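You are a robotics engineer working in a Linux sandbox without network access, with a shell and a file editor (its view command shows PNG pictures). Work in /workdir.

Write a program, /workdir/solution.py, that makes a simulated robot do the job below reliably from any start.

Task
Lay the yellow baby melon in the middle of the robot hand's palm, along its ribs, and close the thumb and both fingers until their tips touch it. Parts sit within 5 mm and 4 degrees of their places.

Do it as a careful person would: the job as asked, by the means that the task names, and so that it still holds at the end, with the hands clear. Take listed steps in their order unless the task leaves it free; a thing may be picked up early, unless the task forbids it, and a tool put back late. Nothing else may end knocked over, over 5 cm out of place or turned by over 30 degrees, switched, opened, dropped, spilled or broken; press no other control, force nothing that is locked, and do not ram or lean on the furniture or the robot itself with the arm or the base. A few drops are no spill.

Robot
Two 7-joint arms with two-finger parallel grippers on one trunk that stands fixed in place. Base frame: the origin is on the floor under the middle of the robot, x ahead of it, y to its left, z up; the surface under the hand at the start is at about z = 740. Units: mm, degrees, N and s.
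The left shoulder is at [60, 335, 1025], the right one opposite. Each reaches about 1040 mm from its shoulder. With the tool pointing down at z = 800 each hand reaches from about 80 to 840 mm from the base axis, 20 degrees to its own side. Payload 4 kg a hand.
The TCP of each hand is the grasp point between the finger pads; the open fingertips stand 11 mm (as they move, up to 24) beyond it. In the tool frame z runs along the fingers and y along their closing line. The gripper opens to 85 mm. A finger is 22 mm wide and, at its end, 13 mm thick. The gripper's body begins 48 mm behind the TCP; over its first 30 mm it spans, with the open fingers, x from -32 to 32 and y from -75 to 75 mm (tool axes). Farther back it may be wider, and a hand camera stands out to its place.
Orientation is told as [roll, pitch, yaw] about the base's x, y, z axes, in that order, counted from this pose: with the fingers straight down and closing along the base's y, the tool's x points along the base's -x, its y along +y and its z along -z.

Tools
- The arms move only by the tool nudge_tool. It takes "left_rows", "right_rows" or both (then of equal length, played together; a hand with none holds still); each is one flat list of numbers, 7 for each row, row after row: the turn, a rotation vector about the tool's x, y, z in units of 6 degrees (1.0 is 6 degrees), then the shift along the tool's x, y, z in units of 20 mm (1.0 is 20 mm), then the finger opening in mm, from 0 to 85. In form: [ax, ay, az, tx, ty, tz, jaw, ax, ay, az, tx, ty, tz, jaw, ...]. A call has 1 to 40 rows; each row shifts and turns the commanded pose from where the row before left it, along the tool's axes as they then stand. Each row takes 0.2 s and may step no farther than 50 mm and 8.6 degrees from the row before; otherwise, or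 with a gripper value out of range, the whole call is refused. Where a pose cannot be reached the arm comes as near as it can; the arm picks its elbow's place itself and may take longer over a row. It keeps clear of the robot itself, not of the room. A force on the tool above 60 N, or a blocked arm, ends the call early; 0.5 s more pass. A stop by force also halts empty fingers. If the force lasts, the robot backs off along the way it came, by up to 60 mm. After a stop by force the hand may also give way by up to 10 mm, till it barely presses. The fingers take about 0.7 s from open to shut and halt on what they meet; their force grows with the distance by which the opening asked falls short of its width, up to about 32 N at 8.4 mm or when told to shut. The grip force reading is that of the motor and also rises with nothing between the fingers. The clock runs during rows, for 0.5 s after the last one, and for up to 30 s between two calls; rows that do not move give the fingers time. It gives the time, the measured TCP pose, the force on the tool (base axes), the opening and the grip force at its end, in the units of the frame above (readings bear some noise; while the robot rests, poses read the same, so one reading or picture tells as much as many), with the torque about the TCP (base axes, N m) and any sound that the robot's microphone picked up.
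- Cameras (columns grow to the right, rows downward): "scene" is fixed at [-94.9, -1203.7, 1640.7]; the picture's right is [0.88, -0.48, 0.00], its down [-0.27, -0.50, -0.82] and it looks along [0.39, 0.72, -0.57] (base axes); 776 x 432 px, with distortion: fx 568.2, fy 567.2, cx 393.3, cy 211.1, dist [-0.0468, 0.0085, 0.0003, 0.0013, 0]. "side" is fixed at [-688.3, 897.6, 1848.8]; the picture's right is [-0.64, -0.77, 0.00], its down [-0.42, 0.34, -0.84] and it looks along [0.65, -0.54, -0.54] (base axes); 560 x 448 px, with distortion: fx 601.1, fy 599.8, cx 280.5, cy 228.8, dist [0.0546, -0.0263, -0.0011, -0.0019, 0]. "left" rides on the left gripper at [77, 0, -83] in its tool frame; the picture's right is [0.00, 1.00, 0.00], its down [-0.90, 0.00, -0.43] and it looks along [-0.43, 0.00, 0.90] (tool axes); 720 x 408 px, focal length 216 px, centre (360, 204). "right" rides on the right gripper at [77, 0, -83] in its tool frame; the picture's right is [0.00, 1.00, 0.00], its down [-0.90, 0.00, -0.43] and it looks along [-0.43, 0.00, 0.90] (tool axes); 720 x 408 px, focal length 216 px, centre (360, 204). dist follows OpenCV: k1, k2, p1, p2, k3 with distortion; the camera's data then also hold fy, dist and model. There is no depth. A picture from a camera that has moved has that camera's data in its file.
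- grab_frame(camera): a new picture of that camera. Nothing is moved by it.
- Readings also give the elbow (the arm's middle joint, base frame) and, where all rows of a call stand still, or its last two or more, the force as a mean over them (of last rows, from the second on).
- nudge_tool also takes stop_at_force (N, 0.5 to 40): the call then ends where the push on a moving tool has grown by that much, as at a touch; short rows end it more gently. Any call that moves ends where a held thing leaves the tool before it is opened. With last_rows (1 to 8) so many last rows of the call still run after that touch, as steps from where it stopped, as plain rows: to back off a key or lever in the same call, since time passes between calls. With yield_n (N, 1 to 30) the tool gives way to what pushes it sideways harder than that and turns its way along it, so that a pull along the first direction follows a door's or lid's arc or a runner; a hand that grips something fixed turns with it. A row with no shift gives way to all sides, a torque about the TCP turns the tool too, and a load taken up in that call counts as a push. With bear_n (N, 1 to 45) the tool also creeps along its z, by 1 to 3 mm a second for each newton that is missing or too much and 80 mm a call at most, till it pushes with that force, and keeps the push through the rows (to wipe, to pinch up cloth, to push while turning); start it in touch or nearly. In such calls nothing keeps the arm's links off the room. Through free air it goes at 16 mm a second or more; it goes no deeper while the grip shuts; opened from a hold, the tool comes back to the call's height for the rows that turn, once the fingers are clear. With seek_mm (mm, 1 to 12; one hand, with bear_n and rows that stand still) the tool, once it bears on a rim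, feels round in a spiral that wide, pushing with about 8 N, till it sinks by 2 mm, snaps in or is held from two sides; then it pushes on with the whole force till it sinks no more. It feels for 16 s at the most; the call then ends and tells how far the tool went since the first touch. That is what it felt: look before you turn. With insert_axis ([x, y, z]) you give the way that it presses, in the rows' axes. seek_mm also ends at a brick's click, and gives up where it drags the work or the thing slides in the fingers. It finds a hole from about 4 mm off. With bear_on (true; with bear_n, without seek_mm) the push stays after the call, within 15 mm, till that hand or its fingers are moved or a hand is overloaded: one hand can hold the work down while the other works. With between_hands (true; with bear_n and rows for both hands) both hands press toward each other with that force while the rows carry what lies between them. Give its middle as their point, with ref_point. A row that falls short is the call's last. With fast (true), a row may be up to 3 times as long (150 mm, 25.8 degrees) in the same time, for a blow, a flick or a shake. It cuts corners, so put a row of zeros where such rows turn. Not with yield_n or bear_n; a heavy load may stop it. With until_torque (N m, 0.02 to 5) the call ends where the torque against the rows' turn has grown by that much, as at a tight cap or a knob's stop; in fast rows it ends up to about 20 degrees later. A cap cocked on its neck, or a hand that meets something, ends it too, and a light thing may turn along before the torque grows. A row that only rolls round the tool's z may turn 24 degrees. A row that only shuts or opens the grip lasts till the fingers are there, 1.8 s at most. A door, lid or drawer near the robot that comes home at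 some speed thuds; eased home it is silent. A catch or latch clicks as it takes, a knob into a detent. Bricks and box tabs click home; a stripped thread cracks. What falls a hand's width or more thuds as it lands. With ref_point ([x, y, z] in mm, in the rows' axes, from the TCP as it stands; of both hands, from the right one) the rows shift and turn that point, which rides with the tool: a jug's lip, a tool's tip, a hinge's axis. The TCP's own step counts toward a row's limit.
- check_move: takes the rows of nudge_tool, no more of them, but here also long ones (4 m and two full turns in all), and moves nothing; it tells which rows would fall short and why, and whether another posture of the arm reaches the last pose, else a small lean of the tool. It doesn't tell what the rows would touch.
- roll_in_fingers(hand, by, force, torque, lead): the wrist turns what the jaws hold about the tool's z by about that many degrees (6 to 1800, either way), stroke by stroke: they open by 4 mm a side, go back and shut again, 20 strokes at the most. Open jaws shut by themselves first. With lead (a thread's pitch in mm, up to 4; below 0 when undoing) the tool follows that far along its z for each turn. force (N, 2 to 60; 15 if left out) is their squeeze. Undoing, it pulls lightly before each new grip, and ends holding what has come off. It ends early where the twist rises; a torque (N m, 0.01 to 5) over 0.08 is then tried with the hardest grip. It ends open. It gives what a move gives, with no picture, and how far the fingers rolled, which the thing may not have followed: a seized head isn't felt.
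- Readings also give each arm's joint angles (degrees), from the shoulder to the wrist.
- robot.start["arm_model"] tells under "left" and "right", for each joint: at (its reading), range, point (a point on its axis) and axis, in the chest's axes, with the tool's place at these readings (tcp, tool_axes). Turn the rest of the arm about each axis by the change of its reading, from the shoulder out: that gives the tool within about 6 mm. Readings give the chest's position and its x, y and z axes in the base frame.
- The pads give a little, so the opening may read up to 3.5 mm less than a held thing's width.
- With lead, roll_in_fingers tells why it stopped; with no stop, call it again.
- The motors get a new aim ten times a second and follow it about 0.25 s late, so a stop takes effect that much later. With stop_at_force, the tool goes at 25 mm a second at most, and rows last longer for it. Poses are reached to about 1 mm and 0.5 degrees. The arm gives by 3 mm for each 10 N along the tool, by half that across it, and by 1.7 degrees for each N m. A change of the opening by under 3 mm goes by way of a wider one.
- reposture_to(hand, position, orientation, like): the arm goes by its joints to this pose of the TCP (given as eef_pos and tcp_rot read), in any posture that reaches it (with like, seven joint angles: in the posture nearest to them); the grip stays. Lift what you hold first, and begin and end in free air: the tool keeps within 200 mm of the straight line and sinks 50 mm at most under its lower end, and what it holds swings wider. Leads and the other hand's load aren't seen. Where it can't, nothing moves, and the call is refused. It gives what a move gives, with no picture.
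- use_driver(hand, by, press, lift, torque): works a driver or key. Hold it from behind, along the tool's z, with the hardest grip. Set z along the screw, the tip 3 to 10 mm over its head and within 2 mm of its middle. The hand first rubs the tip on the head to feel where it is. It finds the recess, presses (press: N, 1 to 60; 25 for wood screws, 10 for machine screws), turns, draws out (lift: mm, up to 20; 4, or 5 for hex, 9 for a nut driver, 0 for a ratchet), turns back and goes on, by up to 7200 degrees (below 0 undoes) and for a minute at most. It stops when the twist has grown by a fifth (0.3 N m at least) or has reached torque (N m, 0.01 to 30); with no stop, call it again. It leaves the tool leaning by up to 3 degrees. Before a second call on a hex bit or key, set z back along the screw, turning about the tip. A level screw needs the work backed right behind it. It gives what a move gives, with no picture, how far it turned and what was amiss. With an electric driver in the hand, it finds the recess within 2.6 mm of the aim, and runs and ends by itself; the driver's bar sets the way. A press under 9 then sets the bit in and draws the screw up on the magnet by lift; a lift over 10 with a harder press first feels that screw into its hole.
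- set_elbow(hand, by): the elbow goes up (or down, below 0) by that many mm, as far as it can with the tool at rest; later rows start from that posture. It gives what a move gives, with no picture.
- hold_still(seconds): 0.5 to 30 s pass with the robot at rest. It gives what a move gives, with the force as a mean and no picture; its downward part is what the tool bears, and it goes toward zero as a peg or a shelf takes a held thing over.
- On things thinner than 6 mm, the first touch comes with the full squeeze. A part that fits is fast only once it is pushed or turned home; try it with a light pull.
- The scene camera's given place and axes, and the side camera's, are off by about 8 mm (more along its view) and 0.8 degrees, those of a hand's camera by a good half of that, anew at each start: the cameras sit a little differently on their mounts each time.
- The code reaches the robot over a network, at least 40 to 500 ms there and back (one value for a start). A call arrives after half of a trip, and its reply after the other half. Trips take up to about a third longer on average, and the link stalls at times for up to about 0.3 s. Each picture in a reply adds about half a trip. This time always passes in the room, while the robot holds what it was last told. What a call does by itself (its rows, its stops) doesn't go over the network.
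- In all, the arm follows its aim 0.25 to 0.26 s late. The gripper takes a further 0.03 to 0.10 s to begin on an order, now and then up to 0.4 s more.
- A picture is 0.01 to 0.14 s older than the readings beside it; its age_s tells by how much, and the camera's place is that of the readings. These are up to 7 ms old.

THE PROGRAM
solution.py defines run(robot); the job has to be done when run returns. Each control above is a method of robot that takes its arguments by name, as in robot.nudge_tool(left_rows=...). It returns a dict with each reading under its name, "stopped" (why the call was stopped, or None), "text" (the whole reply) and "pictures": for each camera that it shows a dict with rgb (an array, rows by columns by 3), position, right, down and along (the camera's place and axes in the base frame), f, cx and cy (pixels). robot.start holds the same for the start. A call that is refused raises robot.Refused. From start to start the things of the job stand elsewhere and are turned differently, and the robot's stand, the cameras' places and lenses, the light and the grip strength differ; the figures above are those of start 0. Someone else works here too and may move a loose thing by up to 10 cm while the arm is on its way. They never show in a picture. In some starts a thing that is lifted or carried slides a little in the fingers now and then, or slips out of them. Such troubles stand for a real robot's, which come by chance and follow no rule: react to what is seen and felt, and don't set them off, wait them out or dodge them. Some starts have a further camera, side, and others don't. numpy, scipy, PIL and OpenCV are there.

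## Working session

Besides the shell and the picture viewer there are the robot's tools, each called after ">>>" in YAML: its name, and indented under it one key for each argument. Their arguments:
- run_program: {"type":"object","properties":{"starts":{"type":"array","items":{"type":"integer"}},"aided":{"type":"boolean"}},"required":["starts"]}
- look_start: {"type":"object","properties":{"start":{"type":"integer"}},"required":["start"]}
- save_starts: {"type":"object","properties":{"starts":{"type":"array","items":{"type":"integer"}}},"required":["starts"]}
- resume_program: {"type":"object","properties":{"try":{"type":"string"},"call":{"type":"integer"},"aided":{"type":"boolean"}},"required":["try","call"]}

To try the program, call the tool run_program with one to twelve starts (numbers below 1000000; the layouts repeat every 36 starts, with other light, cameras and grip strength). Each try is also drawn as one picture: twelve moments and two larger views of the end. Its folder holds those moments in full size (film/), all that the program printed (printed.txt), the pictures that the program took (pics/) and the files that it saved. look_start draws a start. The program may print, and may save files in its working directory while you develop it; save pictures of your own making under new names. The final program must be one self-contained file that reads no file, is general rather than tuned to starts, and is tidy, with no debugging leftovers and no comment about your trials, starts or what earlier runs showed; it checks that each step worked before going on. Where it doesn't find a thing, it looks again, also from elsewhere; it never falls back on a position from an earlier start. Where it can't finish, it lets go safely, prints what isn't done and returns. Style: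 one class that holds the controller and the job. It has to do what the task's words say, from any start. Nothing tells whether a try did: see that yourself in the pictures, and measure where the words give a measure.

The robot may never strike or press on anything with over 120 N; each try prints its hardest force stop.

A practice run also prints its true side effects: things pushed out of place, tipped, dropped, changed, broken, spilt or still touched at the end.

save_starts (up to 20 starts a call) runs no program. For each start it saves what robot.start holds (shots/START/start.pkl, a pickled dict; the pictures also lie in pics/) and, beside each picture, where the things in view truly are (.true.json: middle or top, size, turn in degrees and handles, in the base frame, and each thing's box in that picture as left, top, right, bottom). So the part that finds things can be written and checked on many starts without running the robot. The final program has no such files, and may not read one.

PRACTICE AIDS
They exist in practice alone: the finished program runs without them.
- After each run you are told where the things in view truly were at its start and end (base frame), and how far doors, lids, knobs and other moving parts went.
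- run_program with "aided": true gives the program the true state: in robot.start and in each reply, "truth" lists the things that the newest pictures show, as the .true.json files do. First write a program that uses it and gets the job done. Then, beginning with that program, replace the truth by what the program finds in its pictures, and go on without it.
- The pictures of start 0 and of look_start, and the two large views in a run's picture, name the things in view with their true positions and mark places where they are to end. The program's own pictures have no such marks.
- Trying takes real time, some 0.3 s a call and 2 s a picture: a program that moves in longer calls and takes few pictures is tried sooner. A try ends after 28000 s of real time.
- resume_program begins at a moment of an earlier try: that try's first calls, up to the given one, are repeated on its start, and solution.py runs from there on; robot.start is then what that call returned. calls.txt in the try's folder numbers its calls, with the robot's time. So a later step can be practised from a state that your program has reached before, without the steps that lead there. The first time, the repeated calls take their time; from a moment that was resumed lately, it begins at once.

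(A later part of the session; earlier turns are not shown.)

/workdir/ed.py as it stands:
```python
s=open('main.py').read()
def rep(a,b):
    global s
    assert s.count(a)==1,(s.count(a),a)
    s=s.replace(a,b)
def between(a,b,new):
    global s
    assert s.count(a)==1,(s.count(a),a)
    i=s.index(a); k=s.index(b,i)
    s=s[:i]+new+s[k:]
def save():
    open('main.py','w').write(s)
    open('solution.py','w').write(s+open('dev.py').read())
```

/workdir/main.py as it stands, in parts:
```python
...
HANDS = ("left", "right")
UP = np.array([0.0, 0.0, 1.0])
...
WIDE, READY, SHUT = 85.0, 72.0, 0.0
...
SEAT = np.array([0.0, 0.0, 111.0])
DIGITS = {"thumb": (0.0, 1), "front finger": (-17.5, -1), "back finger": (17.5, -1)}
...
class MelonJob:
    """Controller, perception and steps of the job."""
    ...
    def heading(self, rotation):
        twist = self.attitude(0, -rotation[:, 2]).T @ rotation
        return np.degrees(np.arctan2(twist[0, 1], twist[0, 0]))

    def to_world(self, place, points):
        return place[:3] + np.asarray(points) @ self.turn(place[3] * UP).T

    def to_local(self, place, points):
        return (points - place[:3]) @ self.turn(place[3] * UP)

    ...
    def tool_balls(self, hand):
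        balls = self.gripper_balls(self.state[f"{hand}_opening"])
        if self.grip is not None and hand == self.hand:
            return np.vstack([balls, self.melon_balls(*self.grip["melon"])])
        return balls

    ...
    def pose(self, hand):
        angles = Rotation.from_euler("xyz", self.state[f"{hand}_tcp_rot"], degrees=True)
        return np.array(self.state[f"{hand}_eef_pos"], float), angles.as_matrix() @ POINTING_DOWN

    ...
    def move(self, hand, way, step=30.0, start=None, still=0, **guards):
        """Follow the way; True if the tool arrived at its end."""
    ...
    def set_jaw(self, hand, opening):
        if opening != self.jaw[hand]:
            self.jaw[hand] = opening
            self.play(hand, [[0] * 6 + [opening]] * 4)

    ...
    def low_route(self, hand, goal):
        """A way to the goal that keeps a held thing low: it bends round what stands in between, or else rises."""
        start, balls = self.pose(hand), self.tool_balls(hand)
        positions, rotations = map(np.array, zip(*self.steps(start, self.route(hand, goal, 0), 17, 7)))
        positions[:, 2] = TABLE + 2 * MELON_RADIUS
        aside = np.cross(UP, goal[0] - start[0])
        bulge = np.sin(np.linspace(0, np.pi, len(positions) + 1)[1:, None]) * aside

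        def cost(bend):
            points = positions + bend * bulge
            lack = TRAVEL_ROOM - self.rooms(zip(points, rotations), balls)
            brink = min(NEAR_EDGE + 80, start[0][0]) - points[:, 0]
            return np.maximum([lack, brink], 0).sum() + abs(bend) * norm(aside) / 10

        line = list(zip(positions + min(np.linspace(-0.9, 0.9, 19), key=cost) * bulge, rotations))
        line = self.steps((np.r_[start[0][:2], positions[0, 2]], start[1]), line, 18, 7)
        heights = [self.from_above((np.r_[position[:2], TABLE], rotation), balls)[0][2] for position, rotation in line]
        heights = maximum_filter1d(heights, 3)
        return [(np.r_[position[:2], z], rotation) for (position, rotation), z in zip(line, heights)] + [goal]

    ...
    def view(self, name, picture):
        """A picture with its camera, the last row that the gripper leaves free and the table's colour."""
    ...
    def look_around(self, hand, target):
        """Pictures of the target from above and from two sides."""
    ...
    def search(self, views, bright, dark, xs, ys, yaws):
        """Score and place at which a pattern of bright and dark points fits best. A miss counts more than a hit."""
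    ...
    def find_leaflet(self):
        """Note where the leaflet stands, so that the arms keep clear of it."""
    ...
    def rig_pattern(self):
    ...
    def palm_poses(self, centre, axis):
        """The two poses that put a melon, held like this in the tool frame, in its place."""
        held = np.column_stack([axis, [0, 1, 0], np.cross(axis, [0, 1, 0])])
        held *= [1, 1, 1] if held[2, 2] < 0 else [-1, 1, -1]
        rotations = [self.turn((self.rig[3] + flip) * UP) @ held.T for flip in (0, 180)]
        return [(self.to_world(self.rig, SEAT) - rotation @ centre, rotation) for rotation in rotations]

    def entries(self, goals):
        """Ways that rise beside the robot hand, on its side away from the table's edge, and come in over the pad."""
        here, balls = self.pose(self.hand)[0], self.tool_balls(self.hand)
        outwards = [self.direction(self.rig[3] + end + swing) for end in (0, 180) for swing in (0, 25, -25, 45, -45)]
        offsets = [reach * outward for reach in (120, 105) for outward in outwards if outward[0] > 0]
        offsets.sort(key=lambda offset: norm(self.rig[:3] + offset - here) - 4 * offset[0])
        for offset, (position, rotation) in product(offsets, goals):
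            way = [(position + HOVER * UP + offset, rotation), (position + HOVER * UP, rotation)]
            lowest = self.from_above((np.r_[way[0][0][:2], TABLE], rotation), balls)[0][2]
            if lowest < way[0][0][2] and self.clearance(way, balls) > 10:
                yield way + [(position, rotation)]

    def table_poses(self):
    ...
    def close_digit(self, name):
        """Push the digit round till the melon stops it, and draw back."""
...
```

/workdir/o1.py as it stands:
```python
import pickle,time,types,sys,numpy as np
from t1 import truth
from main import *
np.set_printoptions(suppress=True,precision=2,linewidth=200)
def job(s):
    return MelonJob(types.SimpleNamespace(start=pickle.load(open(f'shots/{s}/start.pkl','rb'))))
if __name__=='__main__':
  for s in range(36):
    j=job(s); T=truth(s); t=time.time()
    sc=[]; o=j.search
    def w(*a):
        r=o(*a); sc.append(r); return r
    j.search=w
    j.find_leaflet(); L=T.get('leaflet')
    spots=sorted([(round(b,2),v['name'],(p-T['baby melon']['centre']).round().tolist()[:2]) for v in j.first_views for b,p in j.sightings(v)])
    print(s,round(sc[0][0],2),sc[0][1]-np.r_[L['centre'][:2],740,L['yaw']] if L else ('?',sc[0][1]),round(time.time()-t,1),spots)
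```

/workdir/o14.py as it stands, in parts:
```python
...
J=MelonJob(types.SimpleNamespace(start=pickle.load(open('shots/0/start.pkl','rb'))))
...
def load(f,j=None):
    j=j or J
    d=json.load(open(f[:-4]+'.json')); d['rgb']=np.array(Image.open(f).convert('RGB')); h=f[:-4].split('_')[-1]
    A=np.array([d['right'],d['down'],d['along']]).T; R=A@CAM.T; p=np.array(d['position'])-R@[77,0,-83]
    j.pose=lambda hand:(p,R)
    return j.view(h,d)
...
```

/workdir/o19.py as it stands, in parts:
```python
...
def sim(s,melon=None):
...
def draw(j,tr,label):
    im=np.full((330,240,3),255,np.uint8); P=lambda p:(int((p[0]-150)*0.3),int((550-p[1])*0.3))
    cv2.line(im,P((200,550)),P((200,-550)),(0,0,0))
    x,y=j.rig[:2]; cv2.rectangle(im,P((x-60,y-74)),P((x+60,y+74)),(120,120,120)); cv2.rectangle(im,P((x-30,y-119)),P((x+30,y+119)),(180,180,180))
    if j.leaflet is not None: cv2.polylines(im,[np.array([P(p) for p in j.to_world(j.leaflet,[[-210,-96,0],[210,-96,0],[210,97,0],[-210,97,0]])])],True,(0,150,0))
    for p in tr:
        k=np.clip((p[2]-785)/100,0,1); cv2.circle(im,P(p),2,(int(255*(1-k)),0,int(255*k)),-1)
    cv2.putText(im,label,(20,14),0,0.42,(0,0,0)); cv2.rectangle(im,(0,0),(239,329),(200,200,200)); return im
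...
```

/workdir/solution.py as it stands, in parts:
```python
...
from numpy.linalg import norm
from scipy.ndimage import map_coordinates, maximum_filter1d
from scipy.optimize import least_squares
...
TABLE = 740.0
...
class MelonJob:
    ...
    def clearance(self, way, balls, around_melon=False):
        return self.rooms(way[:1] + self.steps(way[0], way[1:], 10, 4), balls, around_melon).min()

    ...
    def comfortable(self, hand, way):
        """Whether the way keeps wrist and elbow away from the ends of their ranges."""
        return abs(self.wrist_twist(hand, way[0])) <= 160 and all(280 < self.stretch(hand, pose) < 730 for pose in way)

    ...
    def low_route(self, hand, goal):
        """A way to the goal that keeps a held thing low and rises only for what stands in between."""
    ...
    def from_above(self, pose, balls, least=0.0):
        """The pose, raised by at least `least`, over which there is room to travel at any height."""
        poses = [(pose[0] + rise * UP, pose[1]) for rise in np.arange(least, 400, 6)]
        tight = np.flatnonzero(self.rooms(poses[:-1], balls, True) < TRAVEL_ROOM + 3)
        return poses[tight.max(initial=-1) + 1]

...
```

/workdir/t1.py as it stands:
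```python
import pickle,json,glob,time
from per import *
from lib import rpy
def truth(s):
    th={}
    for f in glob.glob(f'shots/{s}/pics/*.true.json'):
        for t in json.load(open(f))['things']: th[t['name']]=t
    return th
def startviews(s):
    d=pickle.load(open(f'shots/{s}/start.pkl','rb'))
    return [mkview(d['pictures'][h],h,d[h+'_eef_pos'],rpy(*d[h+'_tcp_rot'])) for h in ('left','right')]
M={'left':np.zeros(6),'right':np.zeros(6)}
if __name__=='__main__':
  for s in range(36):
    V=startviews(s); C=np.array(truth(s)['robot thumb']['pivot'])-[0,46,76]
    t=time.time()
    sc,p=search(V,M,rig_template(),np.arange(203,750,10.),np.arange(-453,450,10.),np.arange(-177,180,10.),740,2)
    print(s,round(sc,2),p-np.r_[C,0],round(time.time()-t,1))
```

View /workdir/v/carry.png

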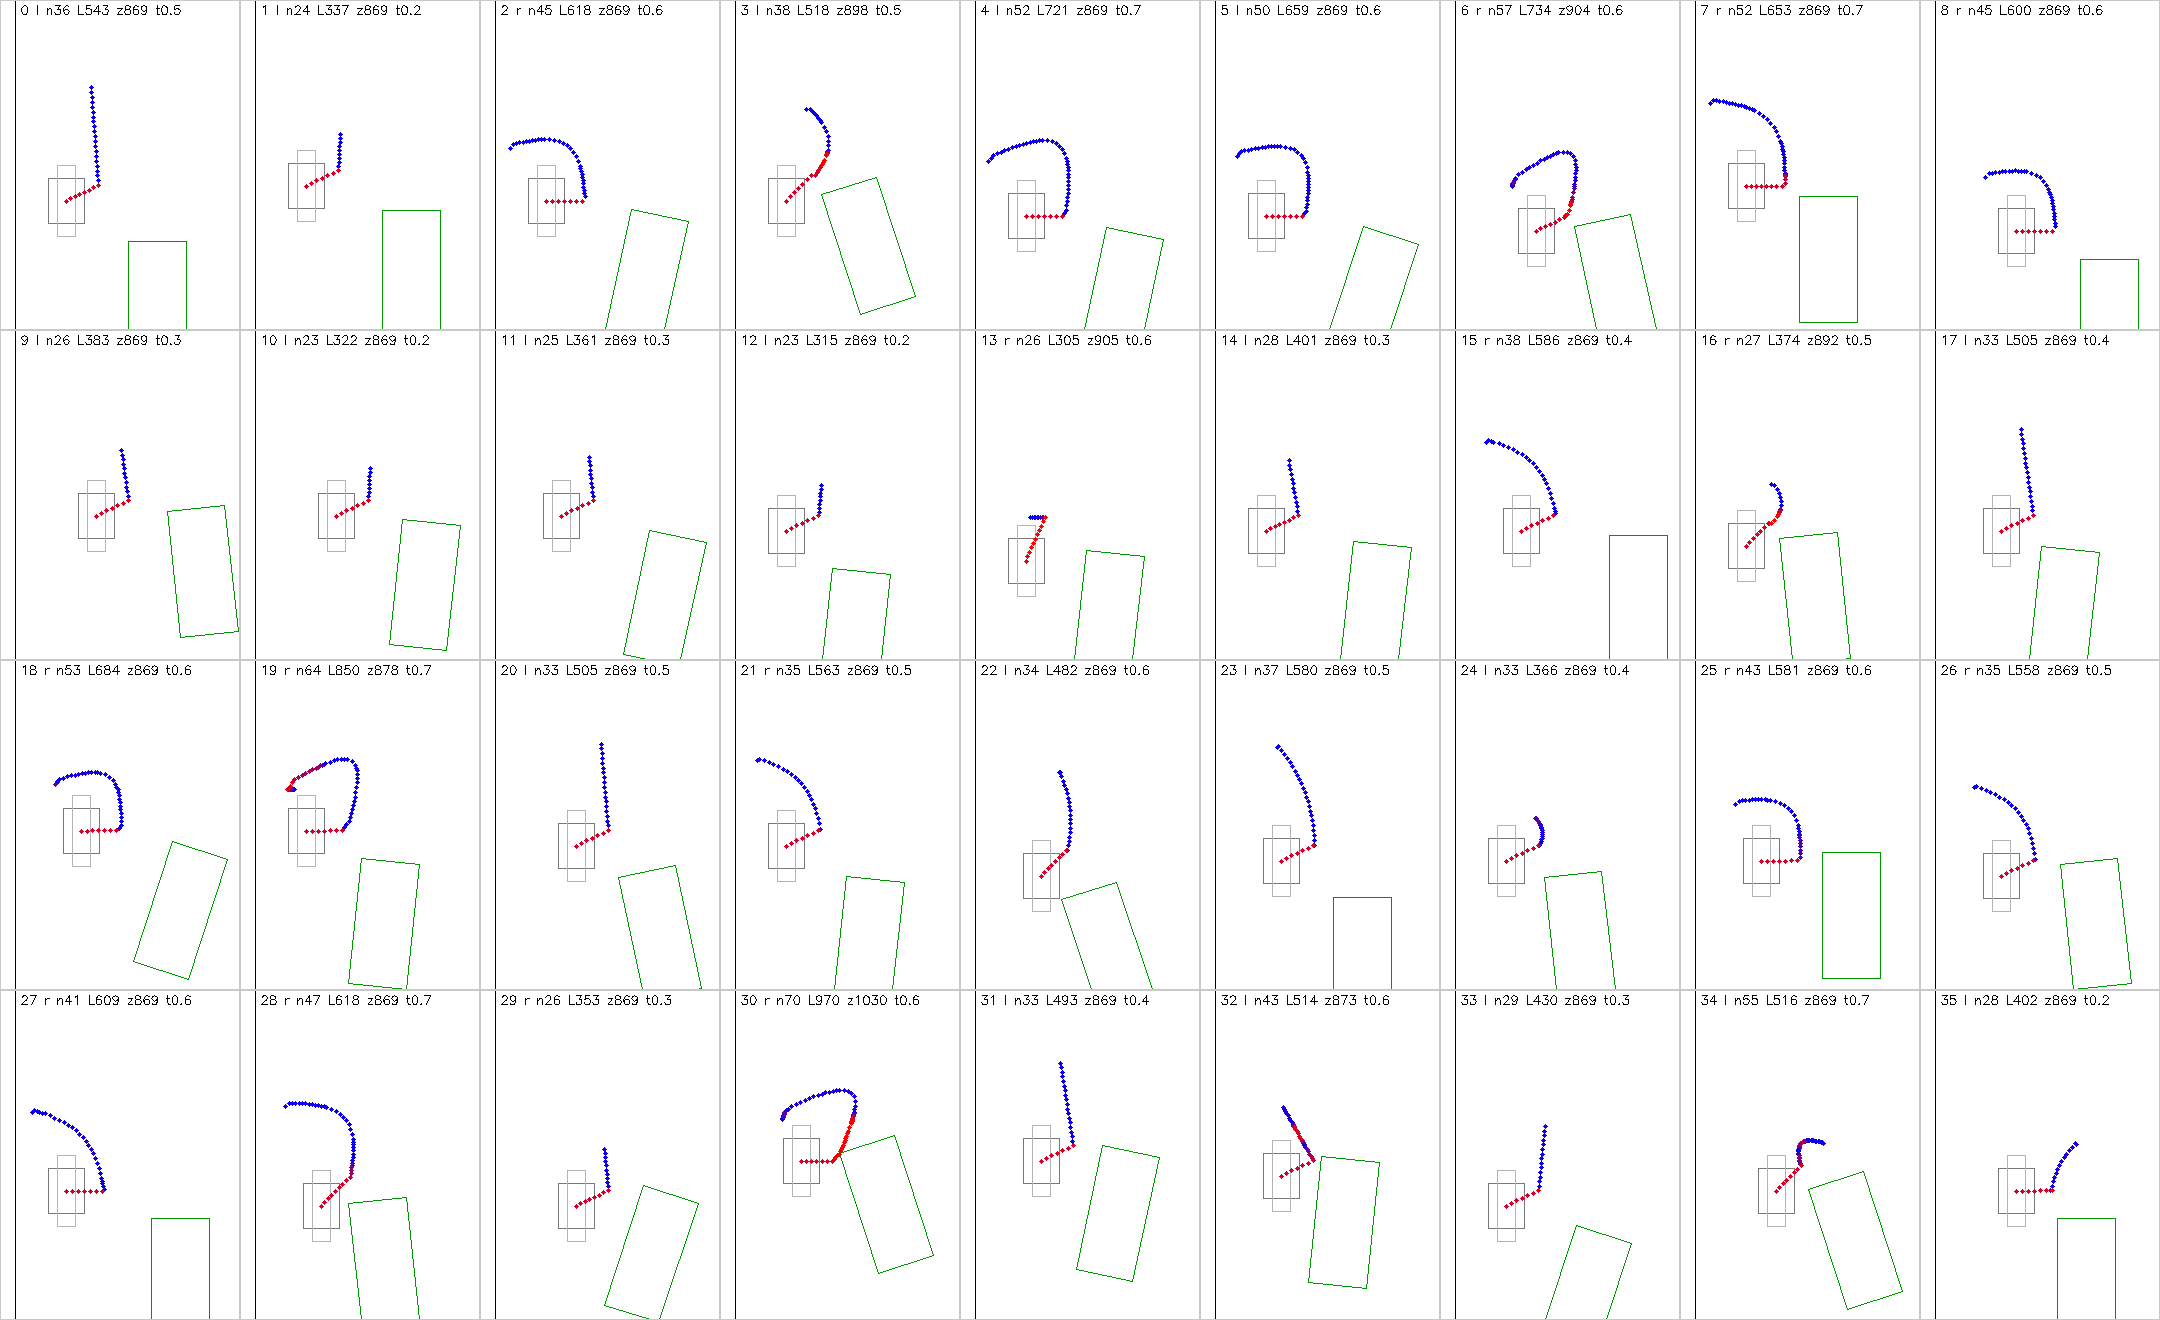

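```bash
cd /workdir && python - <<'E'
from ed import *
rep("import map_coordinates, maximum_filter1d","import map_coordinates, maximum_filter1d, minimum_filter1d")
rep('''        heights = maximum_filter1d(heights, 3)
''','''        heights = minimum_filter1d(maximum_filter1d([start[0][2], *heights, goal[0][2]], 9), 7)[1:-1]
''')
rep('''            lowest = self.from_above((np.r_[way[0][0][:2], TABLE], rotation), balls)[0][2]
            if lowest < way[0][0][2] and self.clearance(way, balls) > 10:
                yield way + [(position, rotation)]
''','''            if self.comfortable(self.hand, way) and self.clearance(way, balls) > 10:
                if max(point[2] for point, _ in self.low_route(self.hand, way[0])) < max(here[2], way[0][0][2] + 25):
                    yield way + [(position, rotation)]
''')
save()
E
cp main_v6.py solution.py; python o19.py | tr '\n' ';'
```

```text
0 l n36 L543 z869 t0.7;1 l n24 L337 z869 t0.3;2 r n46 L603 z869 t0.9;3 l n35 L513 z892 t1.2;4 l n52 L709 z869 t1.0;5 l n50 L650 z869 t1.0;6 r n52 L630 z869 t1.7;7 r n52 L648 z869 t1.1;8 r n46 L585 z869 t0.9;9 l n26 L383 z869 t0.4;10 l n23 L322 z869 t0.3;11 l n25 L361 z869 t0.4;12 l n23 L315 z869 t0.3;13 r n27 L323 z905 t0.2;14 l n28 L401 z869 t0.5;15 r n38 L578 z869 t0.7;16 r n27 L380 z892 t0.7;17 l n33 L505 z869 t0.6;18 r n52 L666 z869 t0.9;19 r n65 L837 z878 t0.9;20 l n33 L505 z869 t0.6;21 r n35 L555 z869 t0.7;22 l n34 L478 z869 t2.3;23 l n37 L576 z869 t0.7;24 l n33 L367 z869 t0.5;25 r n43 L566 z869 t0.8;26 r n35 L549 z869 t0.6;27 r n41 L601 z869 t0.7;28 r n48 L610 z869 t0.9;29 r n26 L353 z869 t0.4;30 r n50 L587 z869 t2.9;31 l n33 L493 z869 t0.6;32 l n40 L441 z873 t0.8;33 l n29 L430 z869 t0.5;34 l n52 L406 z869 t1.1;35 l n28 L398 z869 t0.4;
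```

View /workdir/v/carry.png

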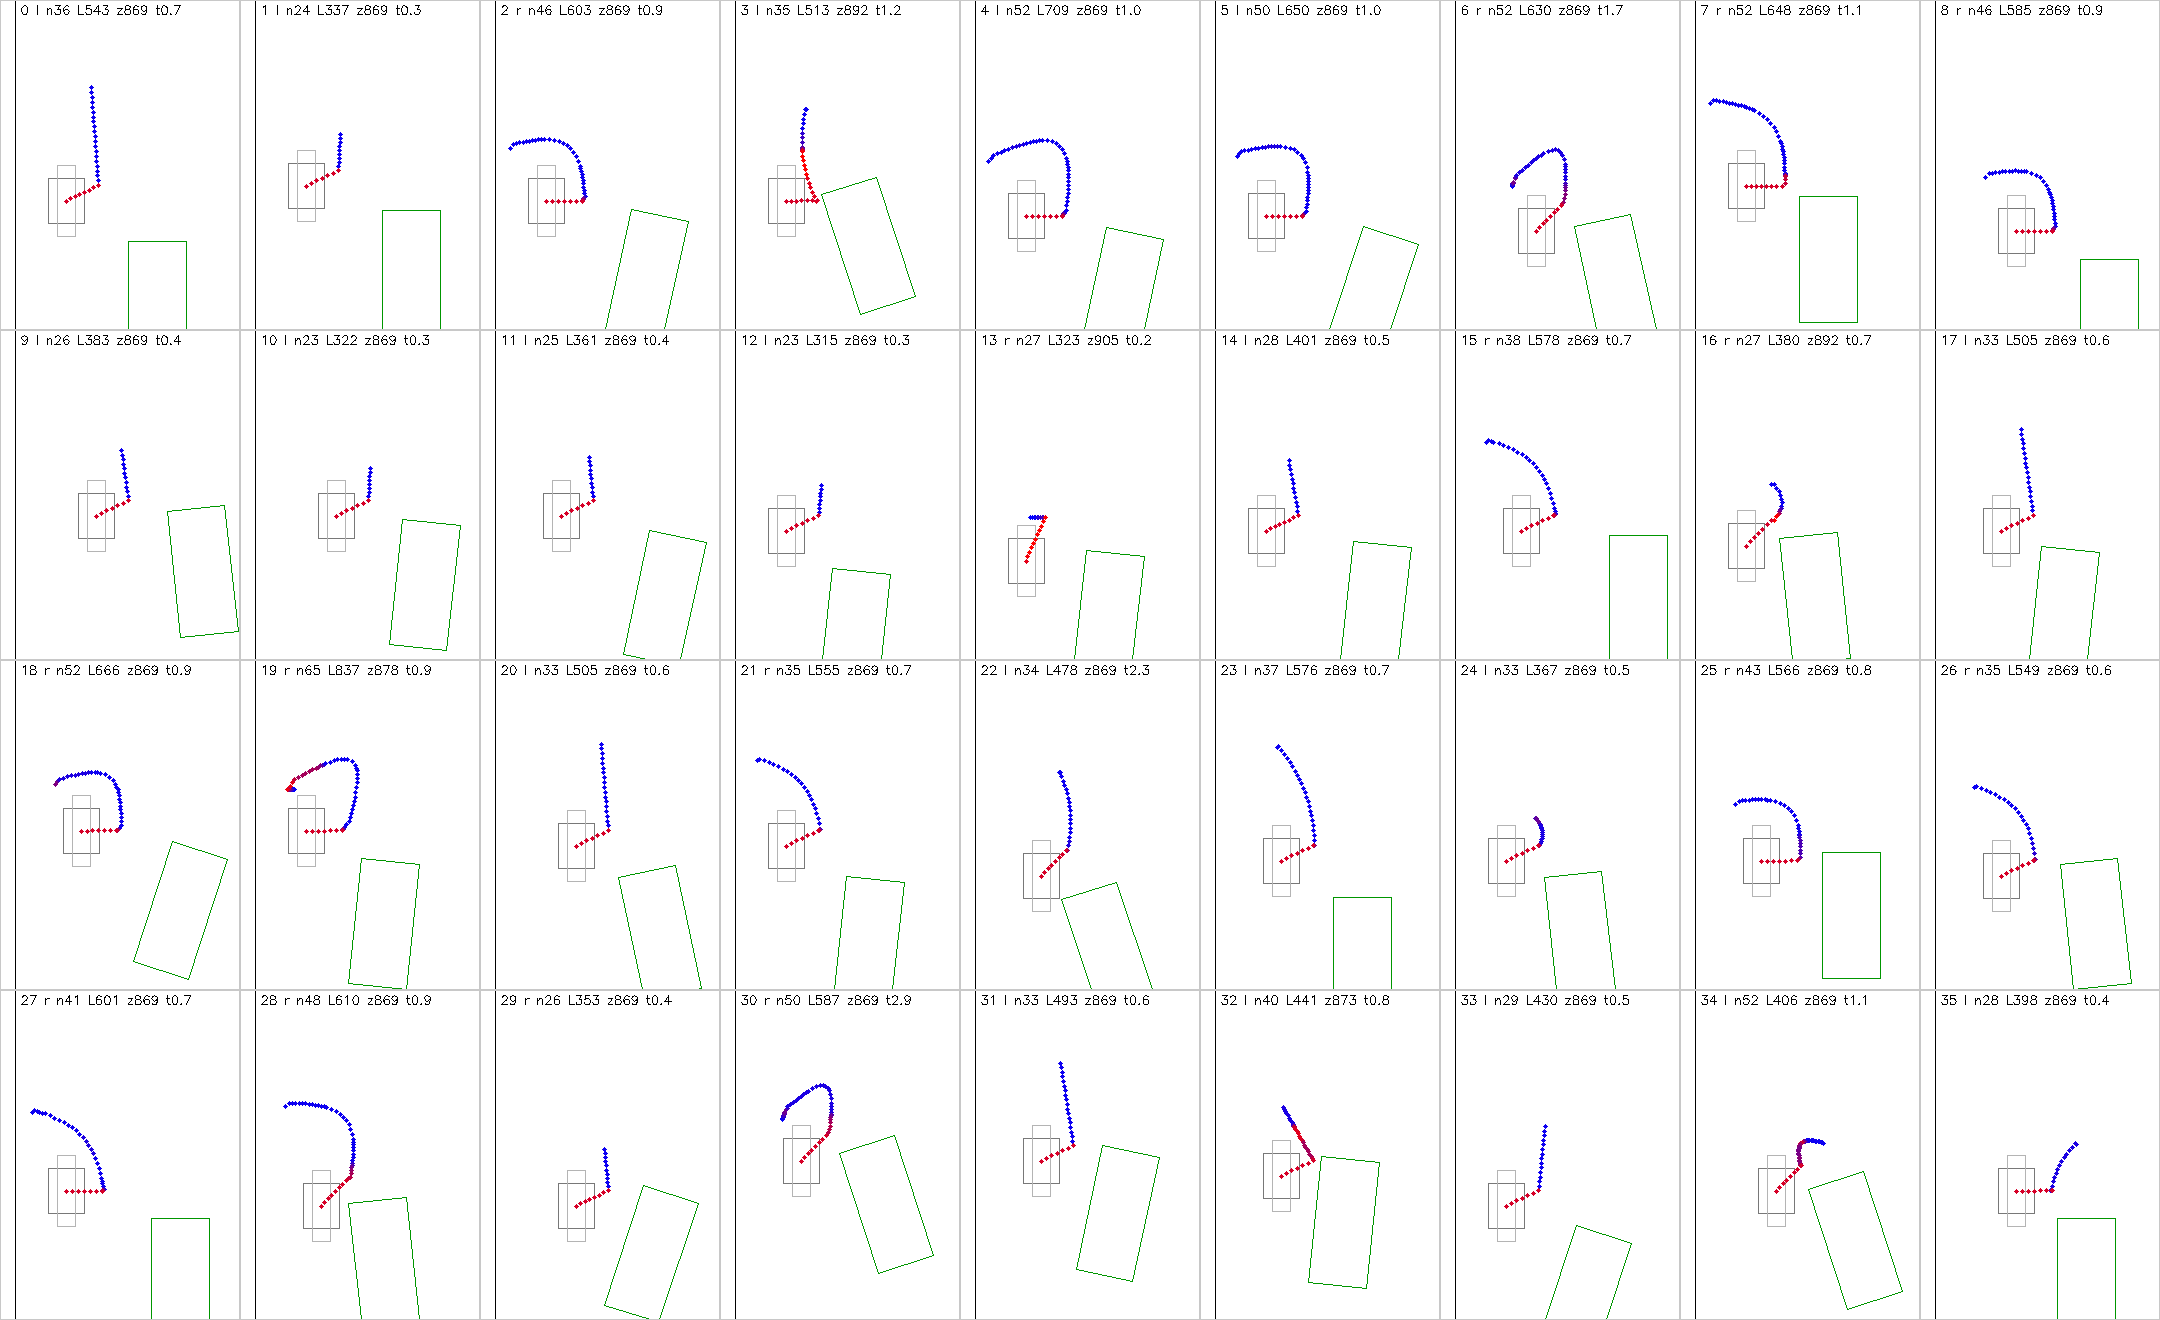

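```bash
cd /workdir && cat o14.py | head -30; ls runs/027_start9871 runs/027_start9871/pics | head -40; python - <<'E'
from t1 import truth
for s in range(36):
    L=truth(s).get('leaflet'); print(s, L and (L['centre'],L['size'],L['yaw'],L['tilt']))
E
```

```text
import json,sys,glob,pickle,types,numpy as np,cv2
from PIL import Image
from main import *
np.set_printoptions(suppress=True,precision=2,linewidth=200)
J=MelonJob(types.SimpleNamespace(start=pickle.load(open('shots/0/start.pkl','rb'))))
CAM=np.array([[0,1,0],[-0.90,0,-0.43],[-0.43,0,0.90]]); CAM=(CAM/norm(CAM,axis=1,keepdims=True)).T
def load(f,j=None):
    j=j or J
    d=json.load(open(f[:-4]+'.json')); d['rgb']=np.array(Image.open(f).convert('RGB')); h=f[:-4].split('_')[-1]
    A=np.array([d['right'],d['down'],d['along']]).T; R=A@CAM.T; p=np.array(d['position'])-R@[77,0,-83]
    j.pose=lambda hand:(p,R)
    return j.view(h,d)
def draw(j,views,rig,mount,name,slack=0):
    ims=[]
    for v in views:
        im=cv2.resize(v['rgb'].astype(np.uint8),None,fx=3,fy=3,interpolation=cv2.INTER_CUBIC)
        pts,px,nr,n=j.rig_edges(v,rig,mount,slack)
        for (x,y,z) in (PAD,PLATE):
            q=(j.project(v,j.to_world(rig,[[x,y,z],[-x,y,z],[-x,-y,z],[x,-y,z]]),mount)*3+1)
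            cv2.polylines(im,[np.rint(q*16).astype(np.int32)],True,(0,255,0),1,cv2.LINE_AA,4)
        for q in px: cv2.circle(im,tuple(np.rint(q*3+1).astype(int).tolist()),2,(255,0,0),-1)
        c=np.rint(j.project(v,j.to_world(rig,[0,0,50]),mount)*3).astype(int)
        ims.append(np.pad(im,((400,400),(400,400),(0,0)))[c[1]+100:c[1]+700,c[0]+100:c[0]+700]); print(len(pts),n)
    Image.fromarray(np.hstack(ims)).save(name)
if __name__=='__main__':
    d='runs/021_start134/pics/'
    for k,tri in enumerate((['022','026','030'],['033','037','040'],['068','071','075'],['082','086','089'])):
        views=[load(d+t+'_right.png') for t in tri]
        near=np.arange(-18,19,3)
        s,r=J.search(views,*J.rig_pattern(),420+near,-170+near,[f+a for f in (0,180) for a in range(-12,13)])
runs/027_start9871:
calls.txt
film
film.png
pics
printed.txt
solution.py

runs/027_start9871/pics:
000_left.json
000_left.png
000_right.json
000_right.png
000_scene.json
000_scene.png
000_side.json
000_side.png
006_left.json
006_left.png
015_right.json
015_right.png
022_right.json
022_right.png
026_right.json
026_right.png
029_right.json
029_right.png
033_right.json
033_right.png
037_right.json
037_right.png
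040_right.json
040_right.png
046_right.json
046_right.png
049_right.json
049_right.png
065_right.json
065_right.png
069_right.json
0 None
1 ([723.0, -355.0, 873.0], [420.0, 193.0, 265.0], -89.0, 0)
2 ([701.0, -376.0, 873.0], [420.0, 193.0, 265.0], -100.0, 0)
3 ([650.0, -273.0, 873.0], [420.0, 193.0, 265.0], -70.0, 0)
4 ([681.0, -428.0, 873.0], [420.0, 193.0, 265.0], -103.0, 0)
5 ([712.0, -428.0, 873.0], [420.0, 193.0, 265.0], -107.0, 0)
6 ([726.0, -384.0, 873.0], [420.0, 193.0, 265.0], -75.0, 0)
7 ([647.0, -315.0, 873.0], [420.0, 193.0, 265.0], -88.0, 0)
8 ([788.0, -522.0, 873.0], [420.0, 193.0, 265.0], -90.0, 0)
9 None
10 ([776.0, -337.0, 873.0], [420.0, 193.0, 265.0], -97.0, 0)
11 None
12 ([598.0, -474.0, 873.0], [420.0, 193.0, 265.0], -93.0, 0)
13 ([636.0, -401.0, 873.0], [420.0, 193.0, 265.0], -94.0, 0)
14 ([740.0, -370.0, 873.0], [420.0, 193.0, 265.0], -94.0, 0)
15 None
16 ([603.0, -345.0, 873.0], [420.0, 193.0, 265.0], -81.0, 0)
17 ([633.0, -382.0, 873.0], [420.0, 193.0, 265.0], -97.0, 0)
18 ([749.0, -283.0, 873.0], [420.0, 193.0, 265.0], -108.0, 0)
19 ([617.0, -357.0, 873.0], [420.0, 193.0, 265.0], -93.0, 0)
20 None
21 ([639.0, -389.0, 873.0], [420.0, 193.0, 265.0], -96.0, 0)
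22 ([639.0, -422.0, 873.0], [420.0, 193.0, 265.0], -69.0, 0)
23 None
24 ([607.0, -377.0, 873.0], [420.0, 193.0, 265.0], -83.0, 0)
25 ([715.0, -301.0, 873.0], [420.0, 193.0, 265.0], -93.0, 0)
26 ([725.0, -326.0, 873.0], [420.0, 193.0, 265.0], -84.0, 0)
27 None
28 ([623.0, -364.0, 873.0], [420.0, 193.0, 265.0], -79.0, 0)
29 ([724.0, -320.0, 873.0], [420.0, 193.0, 265.0], -110.0, 0)
30 ([703.0, -161.0, 873.0], [420.0, 193.0, 265.0], -72.0, 0)
31 None
32 ([626.0, -223.0, 873.0], [420.0, 193.0, 265.0], -96.0, 0)
33 ([620.0, -469.0, 873.0], [420.0, 193.0, 265.0], -103.0, 0)
34 ([726.0, -297.0, 873.0], [420.0, 193.0, 265.0], -72.0, 0)
35 None
```

```bash
cd /workdir && cat > o21.py <<'E'
# leaflet estimates of real tries, and the carry's true room to the leaflet with them
from o14 import *
import o19
from t1 import truth
out={}
for d in sorted(glob.glob('runs/02[3-7]_*')):
    s=int(d.split('start')[1]); l=s%36; L=truth(l).get('leaflet')
    j=MelonJob(types.SimpleNamespace(start=pickle.load(open('shots/0/start.pkl','rb'))))
    views=[]
    fs=sorted(glob.glob(d+'/pics/000_*.png'))+sorted(f for f in glob.glob(d+'/pics/*.png') if '000_' not in f)[:2]
    for f in fs:
        if 'scene' in f or 'side' in f:
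            c=json.load(open(f[:-4]+'.json')); c['rgb']=np.array(Image.open(f).convert('RGB')); views.append(j.view(f[:-4].split('_')[-1],c))
        else: views.append(load(f,j))
    j.first_views=views; sc=[]; o=j.search
    def w(*a):
        r=o(*a); sc.append(r[0]); return r
    j.search=w; j.find_leaflet(); out[s]=j.leaflet
    if L and j.leaflet is not None:
        t=np.r_[L['centre'][:2],740,L['yaw']]; cs=[[-210,-96,0],[210,-96,0]]
        e=j.to_local(t,j.to_world(j.leaflet,cs))-cs
        print(s,l,round(sc[0],2),e[:,:2].round().tolist(),flush=True)
    else: print(s,l,round(sc[0],2),j.leaflet,L and L['centre'],flush=True)
pickle.dump(out,open('v/leaf.pkl','wb'))
E
python o21.py
```

```text
144 0 1.37 [ 675. -465.  740.  -96.] None
145 1 1.44 [[3.0, 1.0], [3.0, -7.0]]
146 2 1.11 [[-5.0, 11.0], [-5.0, -4.0]]
147 3 1.17 [[-3.0, 18.0], [-3.0, 3.0]]
148 4 1.61 [[10.0, -8.0], [10.0, -1.0]]
149 5 1.91 [[-12.0, 9.0], [-12.0, 2.0]]
150 6 1.89 [[3.0, 18.0], [3.0, -4.0]]
151 7 1.97 [[-3.0, 5.0], [-4.0, -9.0]]
152 8 1.71 [[3.0, 7.0], [3.0, 7.0]]
153 9 1.33 [ 840. -255.  740.  -84.] None
154 10 1.29 [[9.0, 1.0], [9.0, 9.0]]
155 11 1.49 [ 765. -345.  740. -102.] None
156 12 1.46 [[-14.0, 13.0], [-14.0, -9.0]]
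157 13 1.81 [[0.0, 17.0], [-0.0, 2.0]]
158 14 1.53 [[2.0, 3.0], [2.0, -12.0]]
159 15 0.72 [ 795. -330.  740.  -90.] None
160 16 1.07 [[-5.0, 8.0], [-6.0, -14.0]]
161 17 1.78 [[-7.0, 7.0], [-7.0, 15.0]]
162 18 1.95 [[2.0, 2.0], [2.0, 2.0]]
163 19 1.31 [[-2.0, 9.0], [-2.0, -13.0]]
164 20 1.32 [ 735. -360.  740.  -78.] None
165 21 2.19 [[0.0, 6.0], [0.0, 6.0]]
166 22 0.68 [[-4.0, 17.0], [-5.0, -5.0]]
167 23 1.71 [ 690. -450.  740.  -90.] None
168 24 1.29 [[-4.0, -3.0], [-5.0, -10.0]]
169 25 1.72 [[-6.0, 16.0], [-7.0, -6.0]]
170 26 1.61 [[-10.0, 11.0], [-10.0, 11.0]]
171 27 1.15 [ 735. -420.  740.  -90.] None
172 28 0.65 [[-10.0, 26.0], [-12.0, -10.0]]
173 29 1.27 [[-15.0, 24.0], [-16.0, -6.0]]
174 30 2.09 [[-10.0, 5.0], [-10.0, 5.0]]
175 31 1.9 [ 675. -195.  740. -102.] None
176 32 1.8 [[2.0, 4.0], [2.0, 4.0]]
177 33 1.25 [[-4.0, 5.0], [-5.0, 13.0]]
178 34 1.15 [[-9.0, 12.0], [-9.0, 12.0]]
179 35 1.37 [ 705. -405.  740.  -90.] None
1003 31 1.68 [ 675. -195.  740. -102.] None
118205 17 1.75 [[10.0, -6.0], [10.0, 2.0]]
20988 0 1.12 [ 675. -480.  740.  -90.] None
250019 35 2.14 [ 705. -420.  740.  -90.] None
333331 7 1.63 [[-3.0, 5.0], [-4.0, -9.0]]
480777 33 1.48 [[10.0, 9.0], [10.0, 16.0]]
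5417 17 1.5 [[-16.0, 30.0], [-18.0, -7.0]]
561234 30 1.67 [[4.0, 1.0], [4.0, 1.0]]
702468 0 1.14 [ 675. -465.  740.  -90.] None
73412 8 1.78 [[-12.0, 7.0], [-12.0, 7.0]]
845001 9 1.38 [ 825. -255.  740.  -84.] None
999983 11 1.37 [ 765. -345.  740. -102.] None
164820 12 1.18 [[-14.0, 13.0], [-14.0, -9.0]]
2222 26 1.22 [[3.0, -5.0], [3.0, -5.0]]
297531 27 1.83 [ 735. -420.  740.  -90.] None
41006 2 2.08 [[-5.0, 11.0], [-5.0, -4.0]]
410259 3 2.02 [[-8.0, 4.0], [-8.0, -11.0]]
523697 5 1.48 [[3.0, 13.0], [3.0, 6.0]]
648112 4 1.6 [[10.0, -8.0], [10.0, -1.0]]
771903 27 1.79 [ 750. -405.  740.  -90.] None
886420 28 1.13 [[-10.0, 26.0], [-12.0, -10.0]]
934567 7 1.83 [[-3.0, 20.0], [-3.0, 6.0]]
96543 27 1.59 [ 735. -420.  740.  -90.] None
9871 7 1.88 [[-3.0, 5.0], [-4.0, -9.0]]
```

```bash
cd /workdir && cat > o22.py <<'E'
from o14 import *
from t1 import truth
E=[]
for d in sorted(glob.glob('runs/02[3-7]_*')):
    s=int(d.split('start')[1]); l=s%36; L=truth(l).get('leaflet')
    if not L: continue
    j=MelonJob(types.SimpleNamespace(start=pickle.load(open('shots/0/start.pkl','rb'))))
    views=[]
    fs=sorted(glob.glob(d+'/pics/000_*.png'))+sorted(f for f in glob.glob(d+'/pics/*.png') if '000_' not in f)[:2]
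    for f in fs:
        if 'scene' in f or 'side' in f:
            c=json.load(open(f[:-4]+'.json')); c['rgb']=np.array(Image.open(f).convert('RGB')); views.append(j.view(f[:-4].split('_')[-1],c))
        else: views.append(load(f,j))
    E.append((s,views,pickle.load(open('v/leaf.pkl','rb'))[s],np.r_[L['centre'][:2],740,L['yaw']]))
cs=np.array([[-210,-96,0],[-210,36,265]])
def err(p,t): return (J.to_local(t,J.to_world(p,cs))-cs)[:,:2].ravel()
def stats(name,f):
    R=np.array([err(f(v,p),t) for s,v,p,t in E]); print(name,'mean',R.mean(0),'sd',R.std(0),'max',R.max(0),'min',R.min(0),flush=True)
stats('coarse',lambda v,p:p)
def fine(bright,dark,handonly=False):
    near=np.arange(-18,19,3)
    return lambda v,p:J.search([x for x in v if not handonly or x['name'] in HANDS],bright,dark,p[0]+near,p[1]+near,p[3]+np.arange(-6,6.1,1))[1]
bright = [(x, -96 + z / 2, z) for x in (-195, -100, 0, 100, 195) for z in (15, 15, 125, 240)]
dark = [(x, y, 0) for x in (-190, -95, 0, 95, 190) for y in (-115, -150)]+[(x, -96 + z / 2, z) for x in (-232, 232) for z in (0, 20, 40)]
stats('fine',fine(bright,dark))
b2=[(x,-96+z/2,z) for x in range(-200,201,50) for z in (6,14)]+[(x,-96+z/2,z) for x in (-200,200) for z in (20,40,60)]
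d2=[(x,y,0) for x in range(-200,201,50) for y in (-103,-112)]+[(x,-96+z/2,z) for x in (-220,220) for z in (0,20,40)]
stats('edge',fine(b2,d2)); stats('edge hands',fine(b2,d2,True))
E
python o22.py
```

```text
coarse mean [-2.88  8.83  0.24  8.73] sd [7.15 8.93 5.77 8.83] max [10.18 29.73 10.3  29.22] min [-15.98  -7.92 -12.    -7.94]
fine mean [-3.7   7.92 -1.34  7.88] sd [7.34 5.08 5.84 5.03] max [14.29 22.6  14.29 22.28] min [-20.    -2.32 -13.09  -2.34]
edge mean [0.69 1.59 0.64 1.58] sd [3.02 3.42 3.34 3.42] max [ 7.82 14.25  7.88 14.23] min [-5.83 -3.99 -8.13 -3.99]
edge hands mean [0.27 1.09 0.37 1.08] sd [2.81 2.62 3.32 2.61] max [9.2  7.22 9.2  7.2 ] min [-5.55 -5.79 -5.55 -5.81]
```

```bash
cd /workdir && python - <<'E'
from ed import *
between("    def find_leaflet(self):", "    def rig_pattern(self):", '''    def find_leaflet(self):
        """Note where the leaflet stands, by its face and then by its edges, so that the arms keep clear of it."""
        bright = [(x, -96 + z / 2, z) for x in (-195, -100, 0, 100, 195) for z in (15, 15, 125, 240)]
        dark = [(x, y, 0) for x in (-190, -95, 0, 95, 190) for y in (-115, -150)]
        dark += [(x, -96 + z / 2, z) for x in (-232, 232) for z in (0, 20, 40)]
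        score, rough = self.search(self.first_views, bright, dark, np.arange(300, 1000, 15), np.arange(-750, 750, 15),
                                   np.arange(-180, 1, 6))
        if score > 0.3:
            foot, near = range(-200, 201, 50), np.arange(-18, 19, 3)
            bright = [(x, -96 + z / 2, z) for x, z in chain(product(foot, (6, 14)), product((-200, 200), (20, 40, 60)))]
            dark = [(x, y, 0) for x in foot for y in (-103, -112)]
            dark += [(x, -96 + z / 2, z) for x in (-220, 220) for z in (0, 20, 40)]
            self.leaflet = self.search(self.first_views, bright, dark, rough[0] + near, rough[1] + near,
                                       rough[3] + np.arange(-6, 7))[1]

''')
save()
E
cp main_v6.py solution.py; python o21.py | awk '{print}' | grep -v None | head -50
cat > o23.py <<'E'
# whole plan on the kinematic stand-in, with the leaflet placed nearer than it is
from o19 import *
import main
LE=pickle.load(open('v/leaf.pkl','rb'))
for s in range(36):
    res=[]
    for near in (0,10):
        L=truth(s).get('leaflet'); leaf=np.r_[L['centre'][:2],740,L['yaw']] if L else LE[144+s].copy()
        leaf[0]-=near
        MelonJob.find_leaflet=lambda j:setattr(j,'leaflet',leaf)
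        try:
            j,tr,t=sim(s); z=tr[:,2].max(); j.grip=None; j.set_jaw(j.hand,READY); p,R=j.pose(j.hand); j.move(j.hand,[(j.palm_poses(np.zeros(3),np.array([1.,0,0]))[0][0]+90*UP,R)])
            j.melon=(j.to_world(j.rig,SEAT),np.array([1.,0,0])); j.look=lambda h:0
            n=len(j.look_around(j.hand,j.melon[0])); j.resisted=lambda h,o:True
            for name in [*DIGITS,'thumb']: j.close_digit(name); j.angles[name]=81
            res.append((round(z),round(t,1),n,len(j.look_around(j.hand,j.melon[0]))))
        except Exception as e: res.append(repr(e))
    print(s,res,flush=True)
E
python o23.py
```

```text
145 1 1.44 [[2.0, -0.0], [2.0, -0.0]]
146 2 1.11 [[4.0, 5.0], [4.0, 5.0]]
147 3 1.17 [[2.0, 7.0], [2.0, 7.0]]
148 4 1.61 [[-1.0, -3.0], [-1.0, -3.0]]
149 5 1.91 [[1.0, -1.0], [1.0, -1.0]]
150 6 1.89 [[4.0, 2.0], [4.0, 2.0]]
151 7 1.97 [[0.0, 1.0], [0.0, 1.0]]
152 8 1.71 [[-3.0, 1.0], [-3.0, 1.0]]
154 10 1.29 [[8.0, 2.0], [8.0, 2.0]]
156 12 1.46 [[-0.0, 2.0], [-0.0, 2.0]]
157 13 1.81 [[4.0, 3.0], [4.0, 3.0]]
158 14 1.53 [[2.0, -2.0], [2.0, -2.0]]
160 16 1.07 [[-0.0, -3.0], [-0.0, -3.0]]
161 17 1.78 [[-5.0, 5.0], [-5.0, 5.0]]
162 18 1.95 [[-0.0, -2.0], [-0.0, -2.0]]
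163 19 1.31 [[3.0, 1.0], [3.0, 1.0]]
165 21 2.19 [[-2.0, 3.0], [-2.0, 3.0]]
166 22 0.68 [[1.0, -0.0], [1.0, -0.0]]
168 24 1.29 [[-2.0, 2.0], [-2.0, 2.0]]
169 25 1.72 [[2.0, 2.0], [2.0, 2.0]]
170 26 1.61 [[-6.0, 1.0], [-6.0, 8.0]]
172 28 0.65 [[3.0, 4.0], [3.0, -4.0]]
173 29 1.27 [[6.0, 4.0], [6.0, 4.0]]
174 30 2.09 [[1.0, 2.0], [1.0, 9.0]]
176 32 1.8 [[-1.0, 1.0], [-1.0, 1.0]]
177 33 1.25 [[-1.0, 1.0], [-1.0, 1.0]]
178 34 1.15 [[-3.0, 1.0], [-3.0, 8.0]]
118205 17 1.75 [[2.0, 0.0], [2.0, 0.0]]
333331 7 1.63 [[3.0, 4.0], [3.0, 4.0]]
480777 33 1.48 [[1.0, 4.0], [1.0, 4.0]]
5417 17 1.5 [[-4.0, -0.0], [-4.0, -0.0]]
561234 30 1.67 [[2.0, 2.0], [2.0, 2.0]]
73412 8 1.78 [[2.0, -3.0], [2.0, 5.0]]
164820 12 1.18 [[0.0, -4.0], [0.0, -4.0]]
2222 26 1.22 [[-2.0, -2.0], [-2.0, -2.0]]
41006 2 2.08 [[4.0, -2.0], [3.0, 5.0]]
410259 3 2.02 [[0.0, 1.0], [0.0, 1.0]]
523697 5 1.48 [[6.0, 14.0], [6.0, 7.0]]
648112 4 1.6 [[4.0, 1.0], [4.0, 1.0]]
886420 28 1.13 [[1.0, 7.0], [1.0, -0.0]]
934567 7 1.83 [[-5.0, 8.0], [-5.0, 0.0]]
9871 7 1.88 [[-3.0, -2.0], [-3.0, -2.0]]
0 [(869, 0.9, 3, 3), (869, 0.9, 3, 3)]
1 [(869, 0.5, 3, 3), (869, 0.5, 3, 3)]
2 [(869, 1.2, 3, 3), (869, 1.2, 3, 3)]
3 [(880, 6.0, 3, 3), (886, 5.0, 3, 3)]
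4 [(869, 1.5, 3, 3), (869, 1.5, 3, 3)]
5 [(869, 1.4, 3, 3), (869, 1.4, 3, 3)]
6 [(869, 1.3, 3, 3), (869, 1.3, 3, 3)]
7 [(869, 1.3, 3, 3), (892, 1.3, 3, 3)]
8 [(869, 1.2, 3, 3), (869, 1.3, 3, 3)]
9 [(869, 0.6, 3, 3), (869, 0.6, 3, 3)]
10 [(869, 0.5, 3, 3), (869, 0.5, 3, 3)]
11 [(869, 0.6, 3, 3), (869, 0.5, 3, 3)]
12 [(869, 0.5, 3, 3), (869, 0.5, 3, 3)]
13 [(905, 0.4, 3, 3), (911, 0.4, 3, 3)]
14 [(869, 0.6, 3, 3), (869, 0.7, 3, 3)]
15 [(869, 1.0, 3, 3), (869, 1.0, 3, 3)]
16 [(869, 0.6, 3, 3), (869, 0.6, 3, 3)]
17 [(869, 0.9, 3, 3), (869, 0.9, 3, 3)]
18 [(869, 1.3, 3, 3), (869, 1.3, 3, 3)]
19 [(878, 1.4, 3, 3), (878, 1.4, 3, 3)]
20 [(869, 0.9, 3, 3), (869, 0.8, 3, 3)]
21 [(869, 0.9, 3, 3), (869, 0.9, 3, 3)]
22 [(869, 3.3, 3, 3), (869, 3.3, 3, 3)]
23 [(869, 1.0, 3, 3), (869, 1.1, 3, 3)]
24 [(869, 0.8, 3, 3), (869, 0.8, 3, 3)]
25 [(869, 1.2, 3, 3), (869, 1.2, 3, 3)]
26 [(869, 1.0, 3, 3), (869, 1.0, 3, 3)]
27 [(869, 1.1, 3, 3), (869, 1.2, 3, 3)]
28 [(1012, 2.6, 3, 3), (1012, 2.5, 3, 3)]
29 [(869, 0.6, 3, 3), (869, 0.6, 3, 3)]
30 [(869, 3.8, 3, 3), (880, 4.5, 3, 3)]
31 [(869, 0.9, 3, 3), (869, 0.9, 3, 3)]
32 [(873, 1.2, 3, 3), (891, 2.3, 3, 3)]
33 [(869, 0.8, 3, 3), (869, 0.7, 3, 3)]
34 [(892, 2.0, 3, 3), (892, 2.3, 3, 3)]
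35 [(869, 0.6, 3, 3), (869, 0.5, 3, 3)]
```

```bash
cd /workdir && cat > o24.py <<'E'
from o19 import *
LE=pickle.load(open('v/leaf.pkl','rb'))
ims=[]
old=MelonJob.entries
def entries(self,goals):
    for w in old(self,goals):
        balls=self.tool_balls(self.hand)
        print('   entry',w[0][0]-w[1][0],round(self.heading(w[0][1])),round(self.clearance([self.pose(self.hand)]+self.low_route(self.hand,w[0]),balls,True),1)); yield w
MelonJob.entries=entries
for s in (28,3,13,30,34,22,16,32):
    L=truth(s).get('leaflet'); leaf=np.r_[L['centre'][:2],740,L['yaw']]
    MelonJob.find_leaflet=lambda j:setattr(j,'leaflet',leaf)
    print(s); j,tr,t=sim(s); ims.append(draw(j,tr,f'{s} {tr[:,2].max():.0f}'))
cv2.imwrite('v/carry.png',np.hstack(ims))
E
python o24.py
```

```text
28
3
   entry [105.   0.   0.] 0 19.2
   entry [108.76 -50.71   0.  ] 180 14.6
   entry [ 95.16 -44.37   0.  ] 180 23.0
13
30
   entry [84.85 84.85  0.  ] 0 24.0
34
   entry [74.25 74.25  0.  ] 0 23.0
22
   entry [84.85 84.85  0.  ] 180 23.0
16
   entry [84.85 84.85  0.  ] 0 23.0
32
   entry [108.76  50.71   0.  ] 0 23.0
```

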